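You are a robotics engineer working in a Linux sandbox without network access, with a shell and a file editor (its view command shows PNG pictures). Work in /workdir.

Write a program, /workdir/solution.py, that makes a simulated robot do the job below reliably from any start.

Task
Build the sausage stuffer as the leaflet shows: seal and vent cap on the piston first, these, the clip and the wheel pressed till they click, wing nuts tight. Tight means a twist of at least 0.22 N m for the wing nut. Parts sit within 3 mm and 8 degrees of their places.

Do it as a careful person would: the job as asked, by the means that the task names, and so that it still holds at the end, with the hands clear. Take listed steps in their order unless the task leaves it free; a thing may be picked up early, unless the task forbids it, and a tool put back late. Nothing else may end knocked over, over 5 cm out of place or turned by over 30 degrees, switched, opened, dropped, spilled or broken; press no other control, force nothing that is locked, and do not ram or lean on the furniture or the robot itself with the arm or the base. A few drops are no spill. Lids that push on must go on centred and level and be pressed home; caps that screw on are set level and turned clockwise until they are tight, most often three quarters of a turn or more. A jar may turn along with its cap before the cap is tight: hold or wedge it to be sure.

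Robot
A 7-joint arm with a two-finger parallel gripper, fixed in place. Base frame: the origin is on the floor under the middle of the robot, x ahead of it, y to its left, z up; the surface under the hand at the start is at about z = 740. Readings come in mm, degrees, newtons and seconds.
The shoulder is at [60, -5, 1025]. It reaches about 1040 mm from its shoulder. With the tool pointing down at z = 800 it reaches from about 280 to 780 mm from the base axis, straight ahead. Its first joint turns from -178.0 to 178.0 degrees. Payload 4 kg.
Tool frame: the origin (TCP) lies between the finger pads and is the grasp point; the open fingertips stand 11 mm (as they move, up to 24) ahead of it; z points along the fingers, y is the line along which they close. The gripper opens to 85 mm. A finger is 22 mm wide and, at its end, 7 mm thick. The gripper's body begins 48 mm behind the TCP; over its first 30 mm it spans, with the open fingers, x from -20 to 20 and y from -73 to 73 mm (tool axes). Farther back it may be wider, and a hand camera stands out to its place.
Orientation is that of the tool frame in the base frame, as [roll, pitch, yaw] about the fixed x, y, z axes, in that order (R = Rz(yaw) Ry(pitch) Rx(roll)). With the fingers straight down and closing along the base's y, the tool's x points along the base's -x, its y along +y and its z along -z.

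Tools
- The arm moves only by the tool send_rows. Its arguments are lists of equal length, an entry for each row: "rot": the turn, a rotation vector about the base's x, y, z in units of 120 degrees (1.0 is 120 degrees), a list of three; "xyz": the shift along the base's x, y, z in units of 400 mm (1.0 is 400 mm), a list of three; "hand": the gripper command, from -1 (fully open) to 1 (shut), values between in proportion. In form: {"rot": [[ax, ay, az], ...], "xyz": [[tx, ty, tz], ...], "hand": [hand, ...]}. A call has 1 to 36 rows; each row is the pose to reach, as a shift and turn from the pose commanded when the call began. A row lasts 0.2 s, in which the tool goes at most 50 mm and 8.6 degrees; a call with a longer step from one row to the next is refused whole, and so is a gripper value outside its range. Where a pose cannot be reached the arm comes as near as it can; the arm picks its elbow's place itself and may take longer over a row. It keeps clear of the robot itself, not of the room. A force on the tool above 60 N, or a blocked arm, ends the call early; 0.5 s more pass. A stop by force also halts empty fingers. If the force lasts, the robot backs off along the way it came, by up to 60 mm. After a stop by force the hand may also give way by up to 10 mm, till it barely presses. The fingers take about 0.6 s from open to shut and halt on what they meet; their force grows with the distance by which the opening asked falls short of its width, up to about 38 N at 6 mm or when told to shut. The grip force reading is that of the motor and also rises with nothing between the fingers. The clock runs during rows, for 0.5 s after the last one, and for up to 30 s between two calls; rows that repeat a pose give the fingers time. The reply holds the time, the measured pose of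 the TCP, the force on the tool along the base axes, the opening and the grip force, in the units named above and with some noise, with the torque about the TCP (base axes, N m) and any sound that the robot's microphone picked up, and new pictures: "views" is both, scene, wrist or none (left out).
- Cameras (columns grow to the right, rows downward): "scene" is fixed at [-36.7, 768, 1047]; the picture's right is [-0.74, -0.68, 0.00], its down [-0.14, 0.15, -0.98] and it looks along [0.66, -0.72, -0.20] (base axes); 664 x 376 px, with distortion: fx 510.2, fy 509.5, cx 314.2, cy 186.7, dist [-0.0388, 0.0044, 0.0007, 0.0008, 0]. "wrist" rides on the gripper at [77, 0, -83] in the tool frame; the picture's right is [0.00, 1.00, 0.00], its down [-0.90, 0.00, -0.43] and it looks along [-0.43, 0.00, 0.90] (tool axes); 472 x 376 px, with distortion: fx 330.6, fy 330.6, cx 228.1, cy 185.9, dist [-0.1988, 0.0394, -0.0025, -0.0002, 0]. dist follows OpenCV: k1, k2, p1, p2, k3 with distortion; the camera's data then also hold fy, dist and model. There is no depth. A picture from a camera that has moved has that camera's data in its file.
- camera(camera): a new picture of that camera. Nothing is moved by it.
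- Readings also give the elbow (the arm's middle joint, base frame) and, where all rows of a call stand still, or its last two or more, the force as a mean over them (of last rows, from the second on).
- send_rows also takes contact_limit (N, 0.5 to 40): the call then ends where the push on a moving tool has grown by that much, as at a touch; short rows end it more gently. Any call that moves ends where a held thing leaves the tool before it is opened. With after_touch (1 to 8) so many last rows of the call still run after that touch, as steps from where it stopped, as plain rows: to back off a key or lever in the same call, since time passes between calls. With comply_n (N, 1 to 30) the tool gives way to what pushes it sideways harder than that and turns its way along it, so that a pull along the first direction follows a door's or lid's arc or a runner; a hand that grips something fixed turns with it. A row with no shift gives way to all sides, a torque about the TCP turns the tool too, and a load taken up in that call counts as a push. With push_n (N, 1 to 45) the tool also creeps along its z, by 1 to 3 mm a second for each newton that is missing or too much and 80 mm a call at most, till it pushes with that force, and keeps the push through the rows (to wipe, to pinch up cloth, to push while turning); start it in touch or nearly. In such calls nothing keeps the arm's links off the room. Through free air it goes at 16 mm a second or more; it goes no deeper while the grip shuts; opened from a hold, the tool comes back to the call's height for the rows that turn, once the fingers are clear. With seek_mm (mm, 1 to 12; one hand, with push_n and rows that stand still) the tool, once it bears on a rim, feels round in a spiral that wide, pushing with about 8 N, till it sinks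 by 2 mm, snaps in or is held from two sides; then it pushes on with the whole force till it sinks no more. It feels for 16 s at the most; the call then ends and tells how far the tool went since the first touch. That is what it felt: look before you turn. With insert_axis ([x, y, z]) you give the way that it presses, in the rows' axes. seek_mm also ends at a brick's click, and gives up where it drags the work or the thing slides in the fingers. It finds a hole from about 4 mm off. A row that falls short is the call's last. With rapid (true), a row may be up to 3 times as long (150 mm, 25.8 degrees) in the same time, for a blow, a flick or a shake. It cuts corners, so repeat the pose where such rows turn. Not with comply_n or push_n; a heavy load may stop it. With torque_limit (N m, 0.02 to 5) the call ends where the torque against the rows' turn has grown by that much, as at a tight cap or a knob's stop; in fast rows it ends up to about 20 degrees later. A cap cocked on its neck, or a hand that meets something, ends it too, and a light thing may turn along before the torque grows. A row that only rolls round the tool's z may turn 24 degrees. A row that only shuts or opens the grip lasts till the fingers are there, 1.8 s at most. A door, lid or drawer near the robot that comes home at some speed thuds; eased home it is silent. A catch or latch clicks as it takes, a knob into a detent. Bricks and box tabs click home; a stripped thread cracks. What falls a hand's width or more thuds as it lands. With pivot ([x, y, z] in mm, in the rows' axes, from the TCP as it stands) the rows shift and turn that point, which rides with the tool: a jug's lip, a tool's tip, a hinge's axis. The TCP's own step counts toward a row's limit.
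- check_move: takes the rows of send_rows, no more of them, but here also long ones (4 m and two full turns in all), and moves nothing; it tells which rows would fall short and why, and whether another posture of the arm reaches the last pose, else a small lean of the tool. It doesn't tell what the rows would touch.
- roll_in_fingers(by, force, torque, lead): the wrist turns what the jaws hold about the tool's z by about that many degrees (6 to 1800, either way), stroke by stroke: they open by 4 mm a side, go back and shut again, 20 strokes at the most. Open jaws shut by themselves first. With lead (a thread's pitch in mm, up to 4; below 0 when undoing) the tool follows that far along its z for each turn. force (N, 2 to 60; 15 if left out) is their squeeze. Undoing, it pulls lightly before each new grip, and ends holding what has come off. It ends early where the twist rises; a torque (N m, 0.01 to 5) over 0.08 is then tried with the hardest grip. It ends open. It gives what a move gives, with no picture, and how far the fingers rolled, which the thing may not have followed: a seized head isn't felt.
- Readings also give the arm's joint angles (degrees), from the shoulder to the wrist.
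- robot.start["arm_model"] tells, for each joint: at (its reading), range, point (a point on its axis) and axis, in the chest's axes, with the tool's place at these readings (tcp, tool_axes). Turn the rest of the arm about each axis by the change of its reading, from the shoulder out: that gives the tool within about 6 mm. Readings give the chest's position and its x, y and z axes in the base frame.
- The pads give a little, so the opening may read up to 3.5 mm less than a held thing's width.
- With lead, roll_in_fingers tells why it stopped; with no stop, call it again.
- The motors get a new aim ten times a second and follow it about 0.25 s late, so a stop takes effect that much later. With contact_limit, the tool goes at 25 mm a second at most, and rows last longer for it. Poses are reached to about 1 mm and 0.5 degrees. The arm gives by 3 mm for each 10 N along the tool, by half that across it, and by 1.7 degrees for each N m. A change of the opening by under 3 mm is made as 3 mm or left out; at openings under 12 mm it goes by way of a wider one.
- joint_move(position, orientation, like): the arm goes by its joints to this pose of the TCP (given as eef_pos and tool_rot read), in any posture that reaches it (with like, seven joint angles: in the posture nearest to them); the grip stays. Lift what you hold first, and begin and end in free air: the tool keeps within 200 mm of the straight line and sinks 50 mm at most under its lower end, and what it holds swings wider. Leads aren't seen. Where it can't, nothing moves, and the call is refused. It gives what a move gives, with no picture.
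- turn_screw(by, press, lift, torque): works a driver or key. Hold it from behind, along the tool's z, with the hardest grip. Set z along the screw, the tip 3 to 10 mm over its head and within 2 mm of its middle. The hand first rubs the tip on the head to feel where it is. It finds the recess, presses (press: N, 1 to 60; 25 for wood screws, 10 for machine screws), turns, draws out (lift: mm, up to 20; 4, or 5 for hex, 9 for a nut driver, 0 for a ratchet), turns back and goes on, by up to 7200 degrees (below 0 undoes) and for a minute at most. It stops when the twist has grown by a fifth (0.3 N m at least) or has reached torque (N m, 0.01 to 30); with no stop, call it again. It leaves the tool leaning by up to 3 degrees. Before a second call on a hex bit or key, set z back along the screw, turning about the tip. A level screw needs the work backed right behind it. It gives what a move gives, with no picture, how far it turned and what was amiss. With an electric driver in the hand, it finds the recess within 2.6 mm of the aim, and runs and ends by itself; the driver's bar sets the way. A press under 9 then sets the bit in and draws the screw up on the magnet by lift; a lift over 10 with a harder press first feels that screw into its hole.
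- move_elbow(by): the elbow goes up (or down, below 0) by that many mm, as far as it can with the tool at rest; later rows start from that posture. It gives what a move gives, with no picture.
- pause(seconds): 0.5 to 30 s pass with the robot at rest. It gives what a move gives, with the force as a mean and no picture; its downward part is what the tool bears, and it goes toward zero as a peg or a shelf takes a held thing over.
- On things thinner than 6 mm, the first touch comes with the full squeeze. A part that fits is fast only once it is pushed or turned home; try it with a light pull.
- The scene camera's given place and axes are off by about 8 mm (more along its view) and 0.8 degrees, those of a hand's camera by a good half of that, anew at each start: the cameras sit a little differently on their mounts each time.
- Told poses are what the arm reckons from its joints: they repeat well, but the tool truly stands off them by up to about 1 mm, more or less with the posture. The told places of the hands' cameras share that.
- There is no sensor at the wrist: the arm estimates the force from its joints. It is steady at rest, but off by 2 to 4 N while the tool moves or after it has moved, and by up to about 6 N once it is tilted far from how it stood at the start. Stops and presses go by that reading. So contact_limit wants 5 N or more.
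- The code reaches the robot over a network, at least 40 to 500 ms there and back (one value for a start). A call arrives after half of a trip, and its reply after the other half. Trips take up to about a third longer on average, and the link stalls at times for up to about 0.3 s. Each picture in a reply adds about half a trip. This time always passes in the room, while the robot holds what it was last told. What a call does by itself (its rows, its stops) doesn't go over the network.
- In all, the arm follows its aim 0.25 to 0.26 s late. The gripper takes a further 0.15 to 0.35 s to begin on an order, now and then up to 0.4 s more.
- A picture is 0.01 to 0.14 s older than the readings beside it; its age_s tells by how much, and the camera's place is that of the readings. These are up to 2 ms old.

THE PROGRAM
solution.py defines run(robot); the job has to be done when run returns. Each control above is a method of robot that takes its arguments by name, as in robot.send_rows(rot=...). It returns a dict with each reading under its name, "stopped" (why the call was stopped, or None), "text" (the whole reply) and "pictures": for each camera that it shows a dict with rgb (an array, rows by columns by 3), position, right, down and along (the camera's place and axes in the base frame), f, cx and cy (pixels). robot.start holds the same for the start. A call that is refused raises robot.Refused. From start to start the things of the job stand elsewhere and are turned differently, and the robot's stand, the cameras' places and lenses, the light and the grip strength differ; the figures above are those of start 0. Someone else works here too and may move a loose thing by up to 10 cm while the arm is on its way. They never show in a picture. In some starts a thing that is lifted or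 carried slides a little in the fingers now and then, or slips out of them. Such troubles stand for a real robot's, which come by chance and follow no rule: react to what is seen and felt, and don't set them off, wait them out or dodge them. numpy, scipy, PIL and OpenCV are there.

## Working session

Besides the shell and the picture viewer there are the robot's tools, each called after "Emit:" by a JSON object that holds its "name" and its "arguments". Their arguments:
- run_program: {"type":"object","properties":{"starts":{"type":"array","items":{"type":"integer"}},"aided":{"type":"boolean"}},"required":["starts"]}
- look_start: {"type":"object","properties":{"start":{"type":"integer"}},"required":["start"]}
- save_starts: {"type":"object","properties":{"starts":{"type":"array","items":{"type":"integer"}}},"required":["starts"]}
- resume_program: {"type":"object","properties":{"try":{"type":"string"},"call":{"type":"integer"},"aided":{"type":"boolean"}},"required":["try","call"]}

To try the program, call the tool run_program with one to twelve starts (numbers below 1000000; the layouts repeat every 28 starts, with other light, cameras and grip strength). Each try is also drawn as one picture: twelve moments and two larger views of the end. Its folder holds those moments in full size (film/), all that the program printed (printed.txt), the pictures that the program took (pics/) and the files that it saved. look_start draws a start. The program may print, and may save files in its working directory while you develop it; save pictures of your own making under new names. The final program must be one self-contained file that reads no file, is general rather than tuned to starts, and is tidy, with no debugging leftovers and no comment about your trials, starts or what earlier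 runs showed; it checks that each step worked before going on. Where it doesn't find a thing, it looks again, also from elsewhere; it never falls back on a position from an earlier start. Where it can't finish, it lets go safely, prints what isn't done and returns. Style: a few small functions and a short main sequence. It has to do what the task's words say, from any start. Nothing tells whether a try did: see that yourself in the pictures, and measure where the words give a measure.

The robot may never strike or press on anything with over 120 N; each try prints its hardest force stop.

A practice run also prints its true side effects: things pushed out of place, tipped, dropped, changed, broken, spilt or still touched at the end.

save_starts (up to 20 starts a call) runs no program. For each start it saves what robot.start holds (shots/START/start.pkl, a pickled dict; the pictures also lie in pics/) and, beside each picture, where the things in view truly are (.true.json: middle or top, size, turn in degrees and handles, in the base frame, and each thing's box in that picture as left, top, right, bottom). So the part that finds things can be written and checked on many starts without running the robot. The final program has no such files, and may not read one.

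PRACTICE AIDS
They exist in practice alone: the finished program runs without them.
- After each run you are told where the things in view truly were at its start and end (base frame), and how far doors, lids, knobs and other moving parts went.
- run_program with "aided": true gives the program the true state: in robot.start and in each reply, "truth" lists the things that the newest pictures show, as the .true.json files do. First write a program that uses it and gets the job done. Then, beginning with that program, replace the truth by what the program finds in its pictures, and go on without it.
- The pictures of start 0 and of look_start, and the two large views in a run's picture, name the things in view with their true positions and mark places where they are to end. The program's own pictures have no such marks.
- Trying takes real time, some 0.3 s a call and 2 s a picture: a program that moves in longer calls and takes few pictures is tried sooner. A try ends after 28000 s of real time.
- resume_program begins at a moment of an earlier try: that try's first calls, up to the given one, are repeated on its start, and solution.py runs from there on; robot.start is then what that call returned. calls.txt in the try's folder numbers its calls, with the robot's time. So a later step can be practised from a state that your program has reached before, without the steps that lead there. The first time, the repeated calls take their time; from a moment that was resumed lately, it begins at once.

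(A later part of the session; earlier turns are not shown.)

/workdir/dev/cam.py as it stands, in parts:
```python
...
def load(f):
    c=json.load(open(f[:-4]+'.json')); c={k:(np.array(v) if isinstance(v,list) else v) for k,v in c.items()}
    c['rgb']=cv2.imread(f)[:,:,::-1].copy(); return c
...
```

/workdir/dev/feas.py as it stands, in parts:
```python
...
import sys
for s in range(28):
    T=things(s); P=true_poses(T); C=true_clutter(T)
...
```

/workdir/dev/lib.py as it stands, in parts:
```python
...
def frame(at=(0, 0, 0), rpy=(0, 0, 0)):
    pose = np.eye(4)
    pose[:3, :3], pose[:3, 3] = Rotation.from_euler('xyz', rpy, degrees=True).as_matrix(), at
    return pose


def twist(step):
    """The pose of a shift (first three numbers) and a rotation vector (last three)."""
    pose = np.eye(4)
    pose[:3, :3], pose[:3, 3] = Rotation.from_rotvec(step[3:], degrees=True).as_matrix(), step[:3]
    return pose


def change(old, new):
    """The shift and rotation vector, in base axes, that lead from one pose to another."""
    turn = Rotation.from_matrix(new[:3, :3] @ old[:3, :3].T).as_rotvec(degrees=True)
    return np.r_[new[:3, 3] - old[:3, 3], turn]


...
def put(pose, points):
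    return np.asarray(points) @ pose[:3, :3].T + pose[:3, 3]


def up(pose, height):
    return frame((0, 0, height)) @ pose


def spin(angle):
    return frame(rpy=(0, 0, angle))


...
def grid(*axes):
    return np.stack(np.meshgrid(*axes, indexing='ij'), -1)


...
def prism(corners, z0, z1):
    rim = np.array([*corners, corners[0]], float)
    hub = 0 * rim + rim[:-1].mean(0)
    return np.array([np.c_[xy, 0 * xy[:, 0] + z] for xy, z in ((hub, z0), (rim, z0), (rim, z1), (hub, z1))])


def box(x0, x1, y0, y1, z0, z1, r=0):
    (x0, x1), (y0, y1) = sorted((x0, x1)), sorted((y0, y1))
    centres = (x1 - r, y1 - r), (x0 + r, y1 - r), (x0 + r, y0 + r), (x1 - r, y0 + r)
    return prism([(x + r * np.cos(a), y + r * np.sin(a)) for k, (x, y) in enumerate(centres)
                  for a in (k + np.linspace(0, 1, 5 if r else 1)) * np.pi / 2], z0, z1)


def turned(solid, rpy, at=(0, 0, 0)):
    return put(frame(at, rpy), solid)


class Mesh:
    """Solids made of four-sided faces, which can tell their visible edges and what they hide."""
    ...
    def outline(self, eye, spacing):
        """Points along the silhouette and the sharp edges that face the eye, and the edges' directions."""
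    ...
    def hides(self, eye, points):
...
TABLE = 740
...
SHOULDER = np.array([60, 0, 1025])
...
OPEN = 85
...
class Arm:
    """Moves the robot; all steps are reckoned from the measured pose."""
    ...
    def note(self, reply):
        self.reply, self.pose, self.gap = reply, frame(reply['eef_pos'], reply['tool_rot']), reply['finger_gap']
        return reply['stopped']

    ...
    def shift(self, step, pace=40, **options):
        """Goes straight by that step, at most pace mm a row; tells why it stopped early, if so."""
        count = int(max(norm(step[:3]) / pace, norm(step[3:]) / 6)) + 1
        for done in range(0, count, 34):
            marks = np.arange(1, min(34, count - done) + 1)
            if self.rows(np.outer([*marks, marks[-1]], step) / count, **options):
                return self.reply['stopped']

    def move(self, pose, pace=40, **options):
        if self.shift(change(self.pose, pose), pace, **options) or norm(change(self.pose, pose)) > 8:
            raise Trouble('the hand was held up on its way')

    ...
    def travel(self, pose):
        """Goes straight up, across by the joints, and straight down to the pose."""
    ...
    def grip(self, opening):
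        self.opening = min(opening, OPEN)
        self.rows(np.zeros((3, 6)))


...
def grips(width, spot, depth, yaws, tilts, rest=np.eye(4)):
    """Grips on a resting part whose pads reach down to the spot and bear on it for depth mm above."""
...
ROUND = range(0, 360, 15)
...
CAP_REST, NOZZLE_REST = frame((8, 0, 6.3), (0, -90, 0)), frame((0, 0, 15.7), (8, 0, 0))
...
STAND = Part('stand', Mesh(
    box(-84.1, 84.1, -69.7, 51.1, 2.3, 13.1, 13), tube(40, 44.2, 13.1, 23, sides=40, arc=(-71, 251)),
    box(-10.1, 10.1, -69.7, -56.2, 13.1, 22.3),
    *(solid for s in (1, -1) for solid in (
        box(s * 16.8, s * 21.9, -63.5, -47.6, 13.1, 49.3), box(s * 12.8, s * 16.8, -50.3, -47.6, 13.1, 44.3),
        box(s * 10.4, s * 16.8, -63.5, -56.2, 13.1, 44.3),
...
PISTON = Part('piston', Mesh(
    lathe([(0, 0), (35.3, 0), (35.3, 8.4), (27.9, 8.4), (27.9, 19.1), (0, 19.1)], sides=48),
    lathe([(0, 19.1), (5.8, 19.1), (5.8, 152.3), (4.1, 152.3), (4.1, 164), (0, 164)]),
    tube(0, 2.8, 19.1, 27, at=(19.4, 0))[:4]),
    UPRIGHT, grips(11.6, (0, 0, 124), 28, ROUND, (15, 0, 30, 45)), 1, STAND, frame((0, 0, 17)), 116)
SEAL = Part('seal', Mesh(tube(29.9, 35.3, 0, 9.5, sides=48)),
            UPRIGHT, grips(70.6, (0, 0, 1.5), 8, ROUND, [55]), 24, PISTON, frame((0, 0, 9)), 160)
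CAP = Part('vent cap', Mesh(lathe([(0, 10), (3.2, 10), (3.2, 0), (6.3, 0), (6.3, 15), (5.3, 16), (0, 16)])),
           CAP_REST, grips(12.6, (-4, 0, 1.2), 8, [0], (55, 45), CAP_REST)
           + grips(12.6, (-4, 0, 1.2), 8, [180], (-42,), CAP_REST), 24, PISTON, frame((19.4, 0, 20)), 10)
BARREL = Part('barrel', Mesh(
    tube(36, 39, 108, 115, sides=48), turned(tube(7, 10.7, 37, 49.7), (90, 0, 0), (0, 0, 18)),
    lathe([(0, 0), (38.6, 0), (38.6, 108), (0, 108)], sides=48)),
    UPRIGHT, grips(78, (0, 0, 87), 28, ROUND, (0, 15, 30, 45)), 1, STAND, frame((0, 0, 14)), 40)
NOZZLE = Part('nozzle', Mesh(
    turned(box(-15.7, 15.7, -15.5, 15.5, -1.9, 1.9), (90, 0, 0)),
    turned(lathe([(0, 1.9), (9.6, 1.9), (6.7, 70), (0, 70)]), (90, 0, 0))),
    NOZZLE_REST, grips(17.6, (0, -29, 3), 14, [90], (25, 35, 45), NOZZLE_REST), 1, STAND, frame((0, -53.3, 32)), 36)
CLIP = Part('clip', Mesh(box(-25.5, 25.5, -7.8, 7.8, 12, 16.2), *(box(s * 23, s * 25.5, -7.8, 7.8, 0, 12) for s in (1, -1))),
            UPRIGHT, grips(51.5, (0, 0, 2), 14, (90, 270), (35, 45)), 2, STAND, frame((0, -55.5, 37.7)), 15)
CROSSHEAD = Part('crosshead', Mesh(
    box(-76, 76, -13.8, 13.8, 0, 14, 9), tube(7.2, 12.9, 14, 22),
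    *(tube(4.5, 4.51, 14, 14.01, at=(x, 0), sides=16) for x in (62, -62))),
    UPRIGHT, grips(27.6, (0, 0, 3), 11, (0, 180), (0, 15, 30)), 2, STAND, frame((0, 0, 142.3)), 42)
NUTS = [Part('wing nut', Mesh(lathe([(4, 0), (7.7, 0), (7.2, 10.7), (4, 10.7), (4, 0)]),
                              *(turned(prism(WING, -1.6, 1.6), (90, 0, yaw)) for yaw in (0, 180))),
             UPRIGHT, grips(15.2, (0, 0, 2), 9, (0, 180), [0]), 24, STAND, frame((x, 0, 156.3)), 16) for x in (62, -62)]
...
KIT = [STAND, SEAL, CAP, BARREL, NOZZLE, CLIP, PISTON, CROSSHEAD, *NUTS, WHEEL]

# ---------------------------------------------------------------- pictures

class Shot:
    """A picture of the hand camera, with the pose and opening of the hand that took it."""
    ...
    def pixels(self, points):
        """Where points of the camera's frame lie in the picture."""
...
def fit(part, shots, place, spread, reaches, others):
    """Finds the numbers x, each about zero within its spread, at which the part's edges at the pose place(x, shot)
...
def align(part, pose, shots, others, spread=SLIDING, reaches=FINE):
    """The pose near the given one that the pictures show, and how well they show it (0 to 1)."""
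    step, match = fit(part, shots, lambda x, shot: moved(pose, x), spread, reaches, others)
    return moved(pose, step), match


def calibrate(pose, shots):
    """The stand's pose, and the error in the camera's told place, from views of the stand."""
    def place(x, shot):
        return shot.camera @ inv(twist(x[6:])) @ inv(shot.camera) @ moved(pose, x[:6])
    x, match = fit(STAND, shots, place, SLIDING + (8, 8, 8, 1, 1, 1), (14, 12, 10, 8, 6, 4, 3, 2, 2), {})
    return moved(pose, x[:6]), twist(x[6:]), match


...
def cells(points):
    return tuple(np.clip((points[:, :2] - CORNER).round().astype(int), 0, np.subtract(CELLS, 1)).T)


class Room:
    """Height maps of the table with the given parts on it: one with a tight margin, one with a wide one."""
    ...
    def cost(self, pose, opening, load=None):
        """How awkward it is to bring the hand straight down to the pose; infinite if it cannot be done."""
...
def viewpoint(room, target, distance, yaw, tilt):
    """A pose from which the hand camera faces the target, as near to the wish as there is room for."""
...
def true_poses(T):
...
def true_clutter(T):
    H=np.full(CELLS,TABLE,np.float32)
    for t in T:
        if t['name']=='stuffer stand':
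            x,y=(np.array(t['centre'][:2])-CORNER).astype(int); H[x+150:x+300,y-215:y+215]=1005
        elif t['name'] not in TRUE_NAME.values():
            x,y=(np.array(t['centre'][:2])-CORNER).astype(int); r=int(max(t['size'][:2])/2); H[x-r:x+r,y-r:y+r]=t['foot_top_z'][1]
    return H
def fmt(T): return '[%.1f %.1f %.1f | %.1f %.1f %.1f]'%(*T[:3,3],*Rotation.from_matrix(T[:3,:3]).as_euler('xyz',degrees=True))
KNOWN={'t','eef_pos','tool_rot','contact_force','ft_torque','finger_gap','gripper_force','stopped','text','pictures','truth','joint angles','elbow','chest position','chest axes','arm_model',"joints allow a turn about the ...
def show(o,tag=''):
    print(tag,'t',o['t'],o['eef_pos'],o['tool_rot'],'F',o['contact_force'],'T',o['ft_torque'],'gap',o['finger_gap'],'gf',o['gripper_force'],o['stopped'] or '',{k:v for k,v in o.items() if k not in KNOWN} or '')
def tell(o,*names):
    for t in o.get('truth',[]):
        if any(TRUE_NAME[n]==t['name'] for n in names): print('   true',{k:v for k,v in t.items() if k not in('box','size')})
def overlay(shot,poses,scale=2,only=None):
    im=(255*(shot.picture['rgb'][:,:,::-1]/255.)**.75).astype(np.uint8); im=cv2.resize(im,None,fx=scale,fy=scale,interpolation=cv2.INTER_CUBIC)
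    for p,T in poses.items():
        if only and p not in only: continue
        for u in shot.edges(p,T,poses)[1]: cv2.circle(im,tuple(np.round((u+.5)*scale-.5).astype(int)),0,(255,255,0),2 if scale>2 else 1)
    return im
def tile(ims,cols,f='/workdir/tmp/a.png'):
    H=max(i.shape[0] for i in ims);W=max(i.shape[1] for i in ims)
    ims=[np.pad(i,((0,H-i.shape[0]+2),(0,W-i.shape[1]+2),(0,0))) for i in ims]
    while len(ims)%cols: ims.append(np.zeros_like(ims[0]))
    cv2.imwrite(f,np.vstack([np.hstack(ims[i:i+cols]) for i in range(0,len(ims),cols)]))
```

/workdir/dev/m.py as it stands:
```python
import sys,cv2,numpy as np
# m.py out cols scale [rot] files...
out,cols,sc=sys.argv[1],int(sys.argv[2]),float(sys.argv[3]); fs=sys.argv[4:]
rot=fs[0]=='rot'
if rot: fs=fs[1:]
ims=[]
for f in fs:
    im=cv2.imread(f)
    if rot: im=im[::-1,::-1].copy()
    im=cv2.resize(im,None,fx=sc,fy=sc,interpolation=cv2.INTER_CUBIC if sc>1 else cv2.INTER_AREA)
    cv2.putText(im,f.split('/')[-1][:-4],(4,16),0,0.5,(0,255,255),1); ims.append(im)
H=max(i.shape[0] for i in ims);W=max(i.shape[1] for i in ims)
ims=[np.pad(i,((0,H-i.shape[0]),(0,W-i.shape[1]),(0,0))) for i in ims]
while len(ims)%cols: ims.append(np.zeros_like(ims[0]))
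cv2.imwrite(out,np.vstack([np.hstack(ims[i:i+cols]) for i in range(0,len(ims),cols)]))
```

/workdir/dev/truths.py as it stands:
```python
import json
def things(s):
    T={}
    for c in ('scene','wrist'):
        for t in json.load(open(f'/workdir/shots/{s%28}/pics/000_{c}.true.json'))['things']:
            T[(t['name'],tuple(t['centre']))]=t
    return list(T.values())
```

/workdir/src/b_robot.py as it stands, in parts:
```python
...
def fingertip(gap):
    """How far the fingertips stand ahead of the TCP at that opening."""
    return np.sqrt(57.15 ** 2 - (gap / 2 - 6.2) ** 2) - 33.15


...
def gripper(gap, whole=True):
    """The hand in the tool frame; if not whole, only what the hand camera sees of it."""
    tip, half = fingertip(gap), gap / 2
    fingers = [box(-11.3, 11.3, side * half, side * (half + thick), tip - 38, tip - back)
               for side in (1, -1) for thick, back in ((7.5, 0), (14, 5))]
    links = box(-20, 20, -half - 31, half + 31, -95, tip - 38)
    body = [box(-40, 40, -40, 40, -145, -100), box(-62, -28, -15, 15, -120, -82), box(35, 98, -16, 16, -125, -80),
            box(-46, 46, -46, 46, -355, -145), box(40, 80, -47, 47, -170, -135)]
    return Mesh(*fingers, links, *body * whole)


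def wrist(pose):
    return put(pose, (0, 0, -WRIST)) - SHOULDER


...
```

```bash
cd /workdir; sed -i "s/elif t\['name'\] not in TRUE_NAME.values():/elif t['name'] not in TRUE_NAME.values() and t['name']!='leaflet':/" dev/dbg.py
sed -i 's/grips(12.6, (-4, 0, 1.2), 8, \[0\], (55, 45), CAP_REST)/grips(12.6, (-7.7, 0, 1.2), 8, [0], (55,), CAP_REST)/; s/grips(12.6, (-4, 0, 1.2), 8, \[180\], (-42,), CAP_REST)/grips(12.6, (-8.7, 0, 1.2), 8, [180], (-42,), CAP_REST)/' src/c_parts.py
cat > dev/x1.py <<'EOF'

DOWN=np.array([0,0,-1.,0,0,0])
class Bench:
    def __init__(self, robot):
        self.robot=robot; self.arm=Arm(robot); self.mount=np.eye(4); self.n=0; self.log=[]
        T=robot.start['truth']; self.poses=true_poses(T); self.clutter=true_clutter(T); self.done=[]
    def riders(self,part): return [p for p in self.done if p.host is part]
    def others(self,part): return {p:T for p,T in self.poses.items() if p is not part and p not in self.riders(part)}
    def room(self,part=None): return Room(self.clutter,self.others(part))
    def place(self,part,pose):
        self.poses[part]=pose
        for p in self.riders(part): self.place(p,pose@p.seat)
    def shoot(self,tag=''):
        o=self.robot.camera(camera='wrist'); self.o=o
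        s=Shot(o['pictures']['wrist'],self.arm.pose,self.arm.gap,self.mount); return s
    def save(self,s,tag,only=None):
        self.n+=1; cv2.imwrite('v%02d_%s.png'%(self.n,tag.replace(' ','')),overlay(s,self.poses,2,only))
        self.log.append(dict(tag=tag,pic=s.picture,tool=s.tool,gap=s.gap,mount=self.mount,poses={KIT.index(p):T for p,T in self.poses.items()},truth=self.o.get('truth')))
        pickle.dump(self.log,open('log.pkl','wb'))
    def look(self,target,dist,yaw,tilt):
        self.arm.travel(viewpoint(self.room(),target,dist,yaw,tilt)); return self.shoot()
    def calib(self):
        c=put(self.poses[STAND],(0,-10,60))
        S=[self.look(c,d,y,t) for d,y,t in ((290,90,20),(290,0,0),(250,0,55),(250,-60,45),(290,-90,20))]
        self.poses[STAND],self.mount,m=calibrate(self.poses[STAND],S); print('calib',fmt(self.poses[STAND]),change(np.eye(4),self.mount).round(2),m)
    def find(self,part):
        s=self.look(put(self.poses[part],part.mesh.corners.mean(0)),200,0,30)
        T=true_poses(self.o['truth']); old=T[part] if part not in NUTS else min([T[n] for n in NUTS if n in T],key=lambda t:norm(t-self.poses[part]))
        T,m=align(part,old,[s],self.others(part)); print('find',part.name,fmt(T),'vs truth',change(old,T).round(1),'match %.2f'%m); self.place(part,T); self.save(s,'find'+part.name,[part])
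    def costs(self,part,room,pose,grips,slack=14):
        return np.array([room.cost(pose@g.pose,min(OPEN,g.width+slack),put(inv(g.pose),part.mesh.corners)) for g in grips])
    def seat_costs(self,part,room):
        return np.array([self.costs(part,room,self.poses[part.host]@part.seat@spin(360*k/part.turns),part.grips,8) for k in range(part.turns)])
    def pick(self,part,grip):
        arm=self.arm; arm.grip(grip.width+20)
        arm.travel(up(self.poses[part]@grip.pose,50))
        s=self.shoot(); T,m=align(part,self.poses[part],[s],self.others(part)); print('pre',part.name,change(self.poses[part],T).round(1),'match %.2f'%m); self.place(part,T); self.save(s,'pre'+part.name,[part])
        arm.move(up(T@grip.pose,10),contact_limit=15); arm.move(T@grip.pose,contact_limit=10); show(arm.reply,'at'); print('   err',change(T@grip.pose,arm.pose).round(1))
        arm.grip(grip.width-(3 if part is SEAL else 8)); show(arm.reply,'gripped')
        self.held=inv(grip.pose); arm.load=put(self.held,part.mesh.corners)
        arm.move(up(arm.pose,30)); show(arm.reply,'lifted'); self.inhand(part,'lifted')
    def inhand(self,part,tag):
        s=self.shoot(); self.place(part,self.arm.pose@self.held)
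        x,m=fit(part,[s],lambda x,s:s.tool@twist(x)@self.held,(2,.3,2,1,4,1),(8,6,4,3,2,2),self.others(part)); print('inhand',part.name,x.round(1),'match %.2f'%m)
        self.held=twist(x)@self.held; self.place(part,self.arm.pose@self.held); self.save(s,tag+part.name,[part,part.host]); tell(self.o,part.name); print('   est',fmt(self.poses[part]))
        return s
    def drop(self,part):
        arm=self.arm; self.place(part,arm.pose@self.held); arm.grip(arm.gap+12); arm.load=None; show(arm.reply,'released'); arm.move(up(arm.pose,50))
        s=self.shoot(); self.save(s,'after'+part.name,[part]); tell(self.o,part.name,part.host.name)
    def stage(self,part):
        room=self.room(part); pk=part.grips+EXTRA.get(part,[])
        a=self.costs(part,room,self.poses[part],pk); b=self.seat_costs(part,room).min(0)
        A=[(g,c) for g,c in zip(pk,a) if c<9]; B=[(g,c) for g,c in zip(part.grips,b) if c<9]; print('stage',len(A),len(B))
        r=np.abs(part.mesh.corners[:,:2]).max()
        free=cv2.distanceTransform((room.tight<=TABLE).astype(np.uint8),cv2.DIST_L2,5)
        sp=grid(np.arange(420,700,20),np.arange(-50,560,20)).reshape(-1,2); sp=sp[free[cells(sp)]>r+35]
        sp=sp[np.argsort(np.abs(norm(sp-SHOULDER[:2],axis=1)-560)+.2*norm(sp-self.poses[part][:2,3],axis=1))]
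        for p in sp[:40:4]:
            opts=[]
            for y in ROUND:
                S=frame((*p,TABLE),(0,0,y))@part.rest
                cb=(self.costs(part,room,S,[g for g,c in B])+[c+g.cost for g,c in B]).min()
                if cb<9:
                    ca=self.costs(part,room,S,[g for g,c in A])+[c+g.cost for g,c in A]; opts.append((ca.min()+2*cb,S,A[ca.argmin()][0]))
            if opts and min(o[0] for o in opts)<20: break
        c,S,g=min(opts,key=lambda o:o[0]); print('stage at',fmt(S),c)
        self.pick(part,g); arm=self.arm; arm.travel(up(S@inv(self.held),10)); self.inhand(part,'stage')
        arm.move(up(S@inv(self.held),5)); arm.shift(DOWN*5.5,1,contact_limit=6); show(arm.reply,'set'); self.drop(part)
    def fetch(self,part):
        for k in range(3):
            self.find(part); room=self.room(part)
            c=self.seat_costs(part,room)+self.costs(part,room,self.poses[part],part.grips)+[g.cost for g in part.grips]
            if c.min()<9: break
            self.stage(part)
        k,i=np.unravel_index(c.argmin(),c.shape); g=part.grips[i]; seat=part.seat@spin(360*k/part.turns); print('plan',part.name,k,i,c.min())
        self.pick(part,g); arm=self.arm; host=part.host
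        aim=lambda h:up(self.poses[host]@seat@inv(self.held),h)
        arm.travel(aim(part.entry+6)); 
        for h in ([part.entry+6,25] if part is SEAL else [part.entry+6]):
            arm.move(aim(h))
            s=self.inhand(part,'hover'); T,m=align(host,self.poses[host],[s],self.others(host),(2,2,0,0,0,1),(4,3,2,2)); print('host',change(self.poses[host],T).round(1),'match %.2f'%m); self.place(host,T)
            arm.move(aim(h)); arm.move(aim(h))
        return aim
    def probe(self,part,aim,step,limit,deep):
        arm=self.arm
        for k in range(60):
            st=arm.shift(DOWN*step,1); e=change(aim(0),arm.pose); o=arm.reply
            print('  e',e.round(1),'F',o['contact_force'],o['gripper_force'],o['finger_gap'],{k:v for k,v in o.items() if k not in KNOWN and k!='mean force'} or '')
            if st or o['contact_force'][2]>limit or e[2]<deep: break
    def install(self,part,limit=36,start=12):
        aim=self.fetch(part); arm=self.arm
        st=arm.shift(change(arm.pose,aim(min(start,part.entry+6))),5,contact_limit=8); show(arm.reply,'lowered'); print('  e',change(aim(0),arm.pose).round(1))
        self.probe(part,aim,1.5,limit,-6)
        tell(self.o,part.name); self.drop(part); self.done.append(part); self.place(part,self.poses[part.host]@part.seat)
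EXTRA={CAP:grips(12.6,(0,0,1.5),9,(0,180),(0,20,40),CAP_REST),CLIP:grips(15.6,(0,0,3),13,(0,180),(0,20,40))+grips(51.5,(0,0,2),14,(90,270),(0,15))}
def run(robot):
    b=Bench(robot); b.calib()
    b.install(SEAL); b.install(CAP)
    b.install(BARREL,15); b.install(NOZZLE,15); b.install(CLIP,start=20); b.install(PISTON,25); b.install(CROSSHEAD,15,30)
EOF
cat > build.sh <<'EOF'
#!/bin/sh
# build.sh [addon]: solution.py from the sections, with a development add-on if given
cd /workdir; cat src/*.py dev/dbg.py > dev/lib.py
if [ -n "$1" ]; then cat dev/lib.py "$@" > solution.py; else cat src/*.py > solution.py; fi
python3 -m py_compile solution.py
EOF
chmod +x build.sh; ./build.sh dev/x1.py; cd dev; sed -i 's/range(28)/map(int,sys.argv[1:])/' feas.py; python3 feas.py 0 2 5 17 26
```

```text
0 slide 0 seal 1.1  cap PICK!! rrel 2.0 zzle 1.0 clip 1.3 ston 0.2 head 1.3  nut 1.4  nut 1.5 heel 0.2
2 slide 0 seal 1.0  cap 1.3 rrel 1.2 zzle 0.9 clip 0.8 ston 0.2 head 1.2  nut 1.6  nut 1.5 heel 0.2
5 slide 0 seal 1.2  cap !! rrel 1.4 zzle 0.8 clip 1.1 ston 0.6 head 1.3  nut 1.6  nut 1.6 heel 0.4
17 slide 0 seal 0.9  cap PICK!! rrel 1.2 zzle 1.1 clip 1.0 ston 0.3 head 1.3  nut 1.4  nut 1.5 heel 0.4
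26 slide 0 seal 1.0  cap PICK!! rrel !! zzle 0.8 clip 1.0 ston 0.2 head 1.3  nut 1.8  nut 1.5 heel 0.6
```

Emit:
{"name": "run_program", "arguments": {"starts": [2], "aided": true}}

```text
start 2: the program crashed; ended at 144 s after 87 calls; force stops 0; side effects: none; picture: runs/011_start2/film.png
truly, at the start (base frame, mm): stuffer stand middle [570.0, 229.0, 824.0], turned -89.0 degrees; stuffer barrel middle [622.0, 481.0, 797.0], turned -168.0 degrees; stuffing nozzle middle [434.0, 298.0, 751.0], turned -60.0 degrees; stuffer piston middle [665.0, -61.0, 822.0], turned -70.0 degrees; stuffer crosshead middle [477.0, 75.0, 751.0], turned 160.0 degrees; nozzle clip middle [345.0, 500.0, 748.0], turned 170.0 degrees; piston seal middle [463.0, 414.0, 745.0], turned 154.0 degrees; vent cap middle [352.0, 52.0, 746.0], turned 95.0 degrees; wing nut middle [395.0, -58.0, 750.0], turned 76.0 degrees; wing nut middle [341.0, 221.0, 750.0], turned -134.0 degrees; hand wheel middle [550.0, -95.0, 752.0], turned 28.0 degrees; yellow sprouting tier middle [431.0, -205.0, 761.0], turned 61.0 degrees; orange sprouting tier middle [606.0, -229.0, 761.0], turned 11.0 degrees; siphon cap middle [453.0, -343.0, 751.0], turned -89.0 degrees; wooden lid knob middle [383.0, -359.0, 754.0], turned -89.0 degrees; sprouter catch bowl middle [579.0, -401.0, 765.0], turned -89.0 degrees
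truly, at the end (base frame, mm): stuffer stand middle [570.0, 229.0, 824.0], turned -89.0 degrees; stuffer barrel middle [622.0, 481.0, 797.0], turned -168.0 degrees; stuffing nozzle middle [434.0, 298.0, 751.0], turned -60.0 degrees; stuffer piston middle [665.0, -61.0, 822.0], turned -70.0 degrees; stuffer crosshead middle [477.0, 75.0, 751.0], turned 160.0 degrees; nozzle clip middle [345.0, 500.0, 748.0], turned 170.0 degrees; piston seal middle [461.0, 416.0, 745.0], turned 153.0 degrees; wing nut middle [395.0, -58.0, 750.0], turned 76.0 degrees; wing nut middle [341.0, 221.0, 750.0], turned -134.0 degrees; hand wheel middle [550.0, -95.0, 752.0], turned 28.0 degrees; orange sprouting tier middle [606.0, -229.0, 761.0], turned 11.0 degrees; yellow sprouting tier middle [431.0, -205.0, 761.0], turned 61.0 degrees; leaflet middle [818.0, 232.0, 873.0], turned -89.0 degrees; sprouter catch bowl middle [579.0, -401.0, 765.0], turned -89.0 degrees; wooden lid knob middle [383.0, -359.0, 754.0], turned -89.0 degrees; siphon cap middle [454.0, -403.0, 751.0], turned -89.0 degrees
.0 68.4 
  e [ 0.3  1.2 -5.6  0.2 -0.3  0.1] F [-1.4, 0.9, 7.2] 1.0 68.9 
  e [ 1.3  1.8 -5.8  0.3 -0.4  0.2] F [-1.1, 1.1, 8.3] 1.8 68.9 
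  e [ 1.7  2.4 -6.3  0.4 -0.6  0.3] F [-1.0, 1.6, 9.8] 2.1 69.1 
   true {'name': 'piston seal', 'centre': [461.0, 416.0, 745.0], 'yaw': 153.0, 'tilt': 0, 'foot_top_z': [740.0, 749.0]}
released t 109.0 [664.4, -57.1, 767.2] [176.3, -55.7, -22.0] F [-1.7, 0.5, 0.2] T [-0.01, -0.27, -0.07] gap 81.1 gf 0.0  {'mean force': [-1.59, 0.45, 0.24]}
   true {'name': 'stuffer piston', 'centre': [665.0, -61.0, 822.0], 'yaw': -70.0, 'tilt': 0, 'foot_top_z': [740.0, 904.0]}
   true {'name': 'piston seal', 'centre': [461.0, 416.0, 745.0], 'yaw': 153.0, 'tilt': 0, 'foot_top_z': [740.0, 749.0]}
solution.py:600: UserWarning: Gimbal lock detected. Setting third angle to zero since it is not possible to uniquely determine all angles.
  self.find(part); room=self.room(part)
find vent cap [351.3 61.6 746.3 | 94.0 -90.0 0.0] vs truth [ 0.   1.7  0.   0.   0.  -1. ] match 0.63
plan vent cap 22 1 1.366185401895117
pre vent cap [0.3 0.5 0.  0.  0.  1.6] match 0.58
at t 132.7 [354.2, 37.6, 766.4] [179.7, 42.1, -84.9] F [0.5, 0.5, -0.9] T [0.26, -0.07, 0.29] gap 32.4 gf 0.1  
   err [ 0.1  0.4  0.   0.1  0.2 -0.3]
gripped t 134.3 [354.1, 37.6, 766.4] [179.7, 42.1, -84.9] F [0.5, 0.5, -1.0] T [0.27, -0.06, 0.29] gap 12.7 gf 27.3  {'mean force': [0.52, 0.49, -0.96]}
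lifted t 135.3 [354.1, 37.7, 796.4] [179.8, 42.1, -84.9] F [0.6, 0.7, -2.4] T [0.36, 0.08, 0.07] gap 12.7 gf 27.2  
inhand vent cap [-0.6  0.  -0.3  0.   1.5  0. ] match 0.50
   true {'name': 'vent cap', 'centre': [352.0, 53.0, 776.0], 'yaw': 132.0, 'tilt': 88, 'foot_top_z': [769.0, 783.0]}
   est [351.8 62.5 776.4 | 6.2 -88.6 89.1]
Traceback (most recent call last):
  File "solution.py", line 627, in run
    b.install(SEAL); b.install(CAP)
                     ~~~~~~~~~^^^^^
  File "solution.py", line 620, in install
    aim=self.fetch(part); arm=self.arm
  File "solution.py", line 607, in fetch
    arm.travel(aim(part.entry+6));
    ~~~~~~~~~~^^^^^^^^^^^^^^^^^^^
  File "solution.py", line 257, in travel
    self.hop(end, then)
    ~~~~~~~~^^^^^^^^^^^
  File "solution.py", line 246, in hop
    raise Trouble('the arm met something')
<run_path>.Trouble: the arm met something
```

```bash
cd /workdir/runs/011_start2; head -32 printed.txt | cut -c1-260; tail -12 calls.txt | cut -c1-300; ls
```

```text
calib [579.2 230.1 740.0 | 0.0 0.0 -89.4] [-0.92  3.96 -3.39  0.23  0.15 -0.11] 0.7153692239633797
find seal [462.3 415.3 740.0 | 0.0 0.0 155.4] vs truth [-0.7  1.3  0.   0.   0.   1.4] match 0.73
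plan seal 12 15 1.0352031459818332
pre seal [-0.2 -0.1  0.   0.   0.  -0.5] match 0.77
at t 68.9 [457.4, 413.8, 759.7] [-179.9, -54.9, 19.8] F [-1.2, 0.4, -0.6] T [0.02, -0.32, -0.15] gap 85.2 gf 0.0  
   err [-0.1  0.3 -0.   0.   0.1 -0. ]
gripped t 70.7 [457.5, 413.9, 760.9] [179.3, -55.1, 20.4] F [-0.1, 0.3, -0.1] T [-0.03, -0.36, 0.0] gap 68.9 gf 1.5  {'mean force': [-0.59, 0.19, -0.41]}
lifted t 71.7 [457.0, 413.5, 790.7] [179.3, -55.1, 20.4] F [-1.2, 1.2, -1.1] T [-0.11, -0.41, -0.17] gap 68.9 gf 1.6  
inhand seal [-3.7 -0.2  2.3  0.8  2.9  0.9] match 0.49
   true {'name': 'piston seal', 'centre': [463.0, 415.0, 773.0], 'yaw': 154.0, 'tilt': 0, 'foot_top_z': [768.0, 778.0]}
   est [462.2 415.8 766.9 | -2.7 1.6 155.0]
inhand seal [ 0.2 -0.   0.2  0.1  0.6  0.1] match 0.02
   true {'name': 'piston seal', 'centre': [461.0, 416.0, 745.0], 'yaw': 153.0, 'tilt': 0, 'foot_top_z': [740.0, 749.0]}
   est [665.4 -61.4 915.8 | -0.5 0.4 110.0]
host [0. 0. 0. 0. 0. 0.] match 0.00
inhand seal [-1.7 -0.2 -0.6  1.  -3.9  1. ] match 0.31
   true {'name': 'piston seal', 'centre': [461.0, 416.0, 745.0], 'yaw': 153.0, 'tilt': 0, 'foot_top_z': [740.0, 749.0]}
   est [662.6 -58.8 773.4 | 1.7 -3.9 110.3]
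host [1.  0.1 0.  0.  0.  0. ] match 0.49
lowered t 87.3 [662.9, -59.5, 785.9] [174.9, -55.2, -21.1] F [-0.4, 0.2, -0.5] T [-0.06, -0.4, 0.12] gap 67.9 gf 0.1  
  e [ 0.   0.2 11.9 -0.2  0.2  0. ]
  e [-0.2  0.2 10.4 -0.2  0.2  0. ] F [-0.2, 0.0, -0.2] 0.1 67.9 
  e [-0.2  0.3  8.4 -0.2  0.2  0. ] F [-0.4, 0.1, 0.0] 0.0 67.9 
  e [-0.2  0.2  7.3 -0.2  0.2  0. ] F [-0.4, 0.0, -0.2] 0.2 67.9 
  e [-0.1  0.1  6.2 -0.2  0.2  0. ] F [-0.3, 0.1, -0.2] 0.2 67.9 
  e [-0.2  0.2  4.6 -0.2  0.2  0. ] F [-0.3, 0.0, -0.2] 0.1 67.9 
  e [-0.4  0.1  2.6 -0.2  0.2  0. ] F [-0.5, -0.1, -0.2] 0.1 67.9 
  e [-0.5  0.5  1.4 -0.2  0.2  0. ] F [-0.6, 0.1, 0.5] 0.0 67.9 
  e [-0.5  0.3  0.3 -0.2  0.2  0. ] F [-0.9, 0.0, 0.6] 0.0 67.9 
  e [-0.7  0.3 -1.6 -0.2  0.2  0. ] F [-1.0, -0.1, 0.9] 0.2 67.9 
  e [-0.6  0.3 -2.7 -0.2  0.2  0. ] F [-1.0, -0.3, 0.8] 0.0 67.9 
  e [-0.5  0.2 -4.5 -0.1  0.2  0.1] F [-1.2, 0.2, 1.2] 0.1 68.4 
76 124.5 s send_rows
77 127.3 s joint_move
78 128.9 s send_rows
79 129.0 s camera
80 131.5 s send_rows
81 132.7 s send_rows
82 134.3 s send_rows
83 135.3 s send_rows
84 135.4 s camera
85 137.4 s send_rows
86 142.0 s joint_move
87 144.3 s joint_move
calls.txt
film
film.png
log.pkl
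pics
printed.txt
solution.py
v01_findseal.png
v02_preseal.png
v03_liftedseal.png
v04_hoverseal.png
v05_hoverseal.png
v06_afterseal.png
v07_findventcap.png
v08_preventcap.png
v09_liftedventcap.png
```

View /workdir/runs/011_start2/film.png

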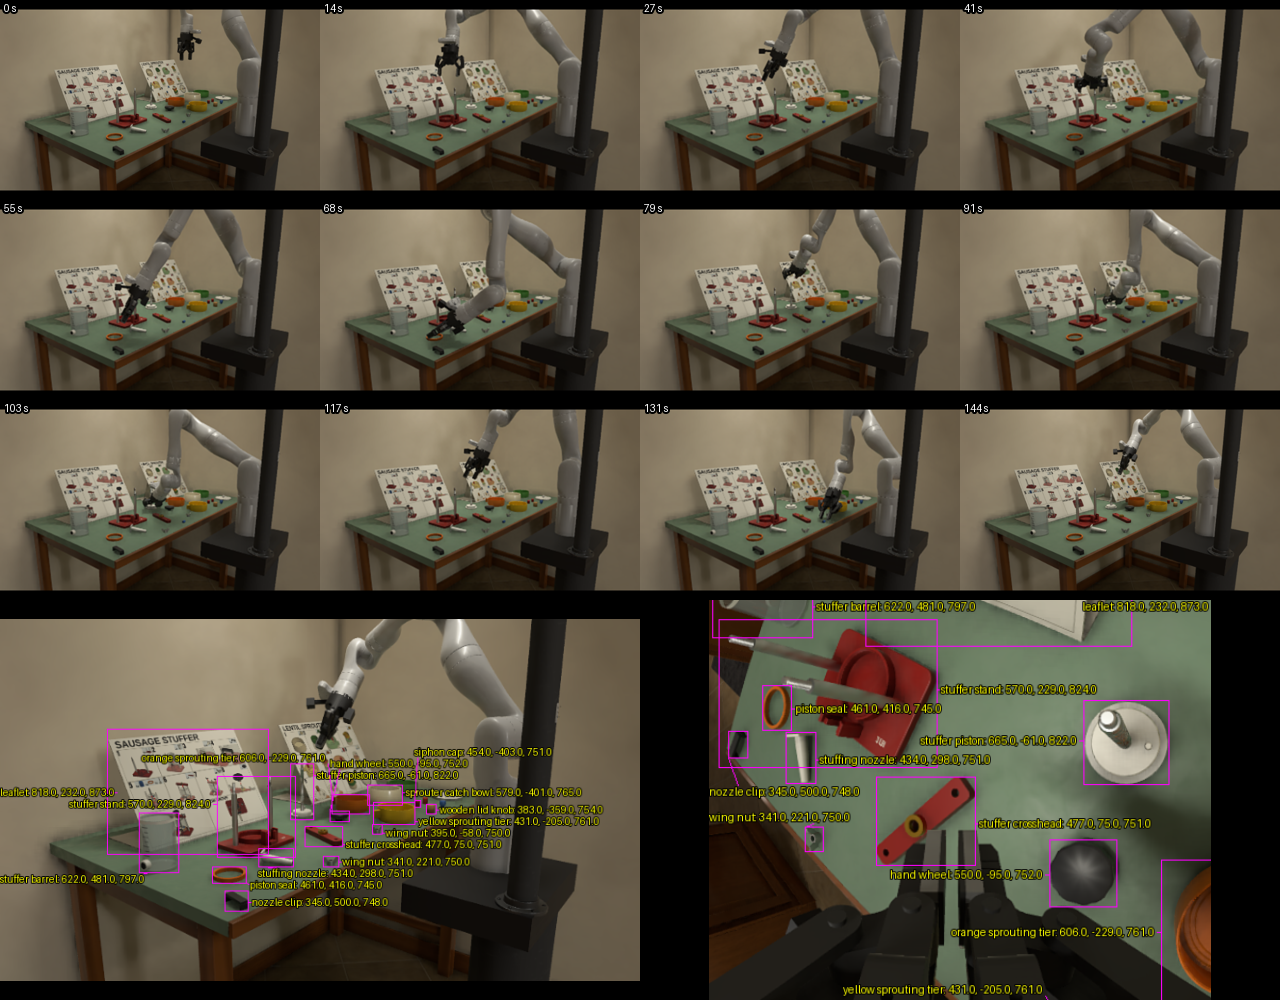

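```bash
cd /workdir/runs/011_start2; python3 ../../dev/m.py ../../tmp/a.png 2 0.8 v02* v03* v05* v08* v09* v07*
```

```text
(no output)
```

View /workdir/tmp/a.png

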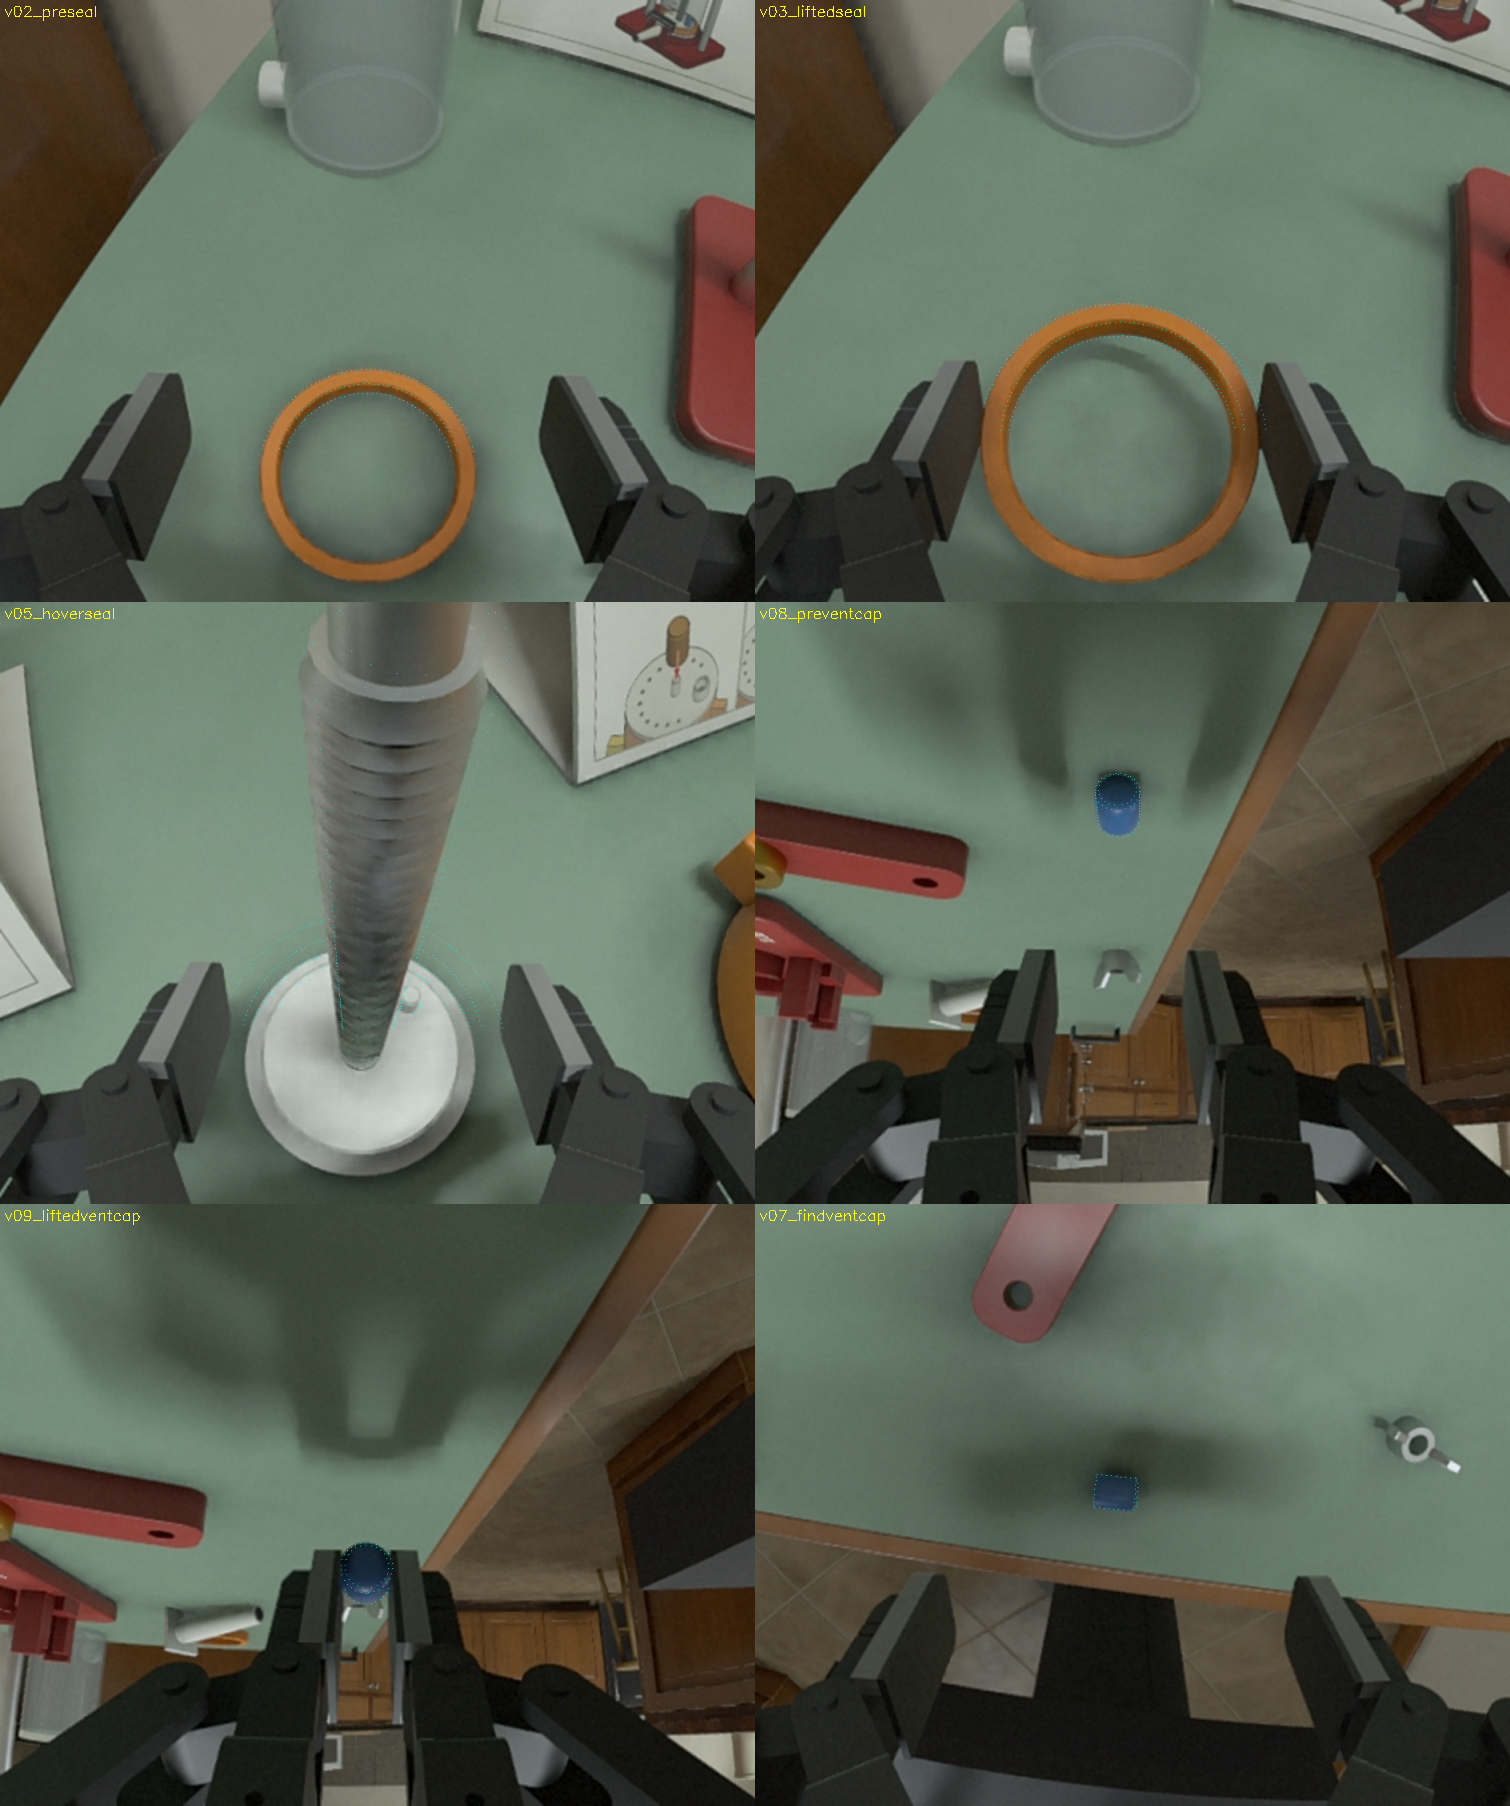

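```bash
cd /workdir; python3 - <<'EOF'
s=open('src/b_robot.py').read()
a=s.index("    tip, half = fingertip(gap), gap / 2"); b=s.index("def wrist(pose)")
s=s[:a]+'''    z, y = fingertip(gap), gap / 2
    outlines = [(11.3, [(y, z), (y, z - 38), (y + 7, z - 38), (y + 7, z)]),
                (11.3, [(y + 7, z - 1), (y + 7, z - 38), (y + 15, z - 34), (y + 13, z - 12)]),
                (14, [(y + 15, z - 33), (y + 4, z - 42), (y + 22, z - 58), (y + 32, z - 49)]),
                (20, [(y + 10, z - 37), (y + 1, z - 42), (8, -74), (19, -82), (y + 14, z - 47)]),
                (14, [(y + 32, z - 49), (y + 20, z - 52), (30, -90), (68, -92)])]
    fingers = [turned(prism(outline, -half, half), (90, 0, yaw)) for half, outline in outlines for yaw in (90, -90)]
    body = [box(-20, 20, -45, 45, -100, -50), box(-40, 40, -40, 40, -145, -100), box(-62, -28, -15, 15, -120, -82),
            box(35, 98, -16, 16, -125, -80), box(-46, 46, -46, 46, -355, -145), box(40, 80, -47, 47, -170, -135)]
    return Mesh(*fingers, *body * whole)


'''+s[b:]
open('src/b_robot.py','w').write(s)
EOF
./build.sh; cd dev; python3 - <<'EOF'
from lib import *
L=pickle.load(open('../runs/011_start2/log.pkl','rb')); ims=[]
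for i in (6,2,7,8):
    l=L[i]; s=Shot(l['pic'],l['tool'],l['gap'],l['mount']); g=gripper(round(l['gap']),False)
    im=cv2.resize((255*(l['pic']['rgb'][:,:,::-1]/255.)**.5).astype(np.uint8),None,fx=2,fy=2,interpolation=cv2.INTER_CUBIC)
    V=inv(s.camera)@s.tool; eye=inv(V)[:3,3]; P,_=g.outline(eye,.7); P=P[~g.hides(eye,P)]
    for u in s.pixels(put(V,P)): cv2.circle(im,tuple(np.round(u*2+.5).astype(int)),1,(255,255,0),-1)
    ims.append(im[330:])
tile(ims,2)
EOF
```

```text
(no output)
```

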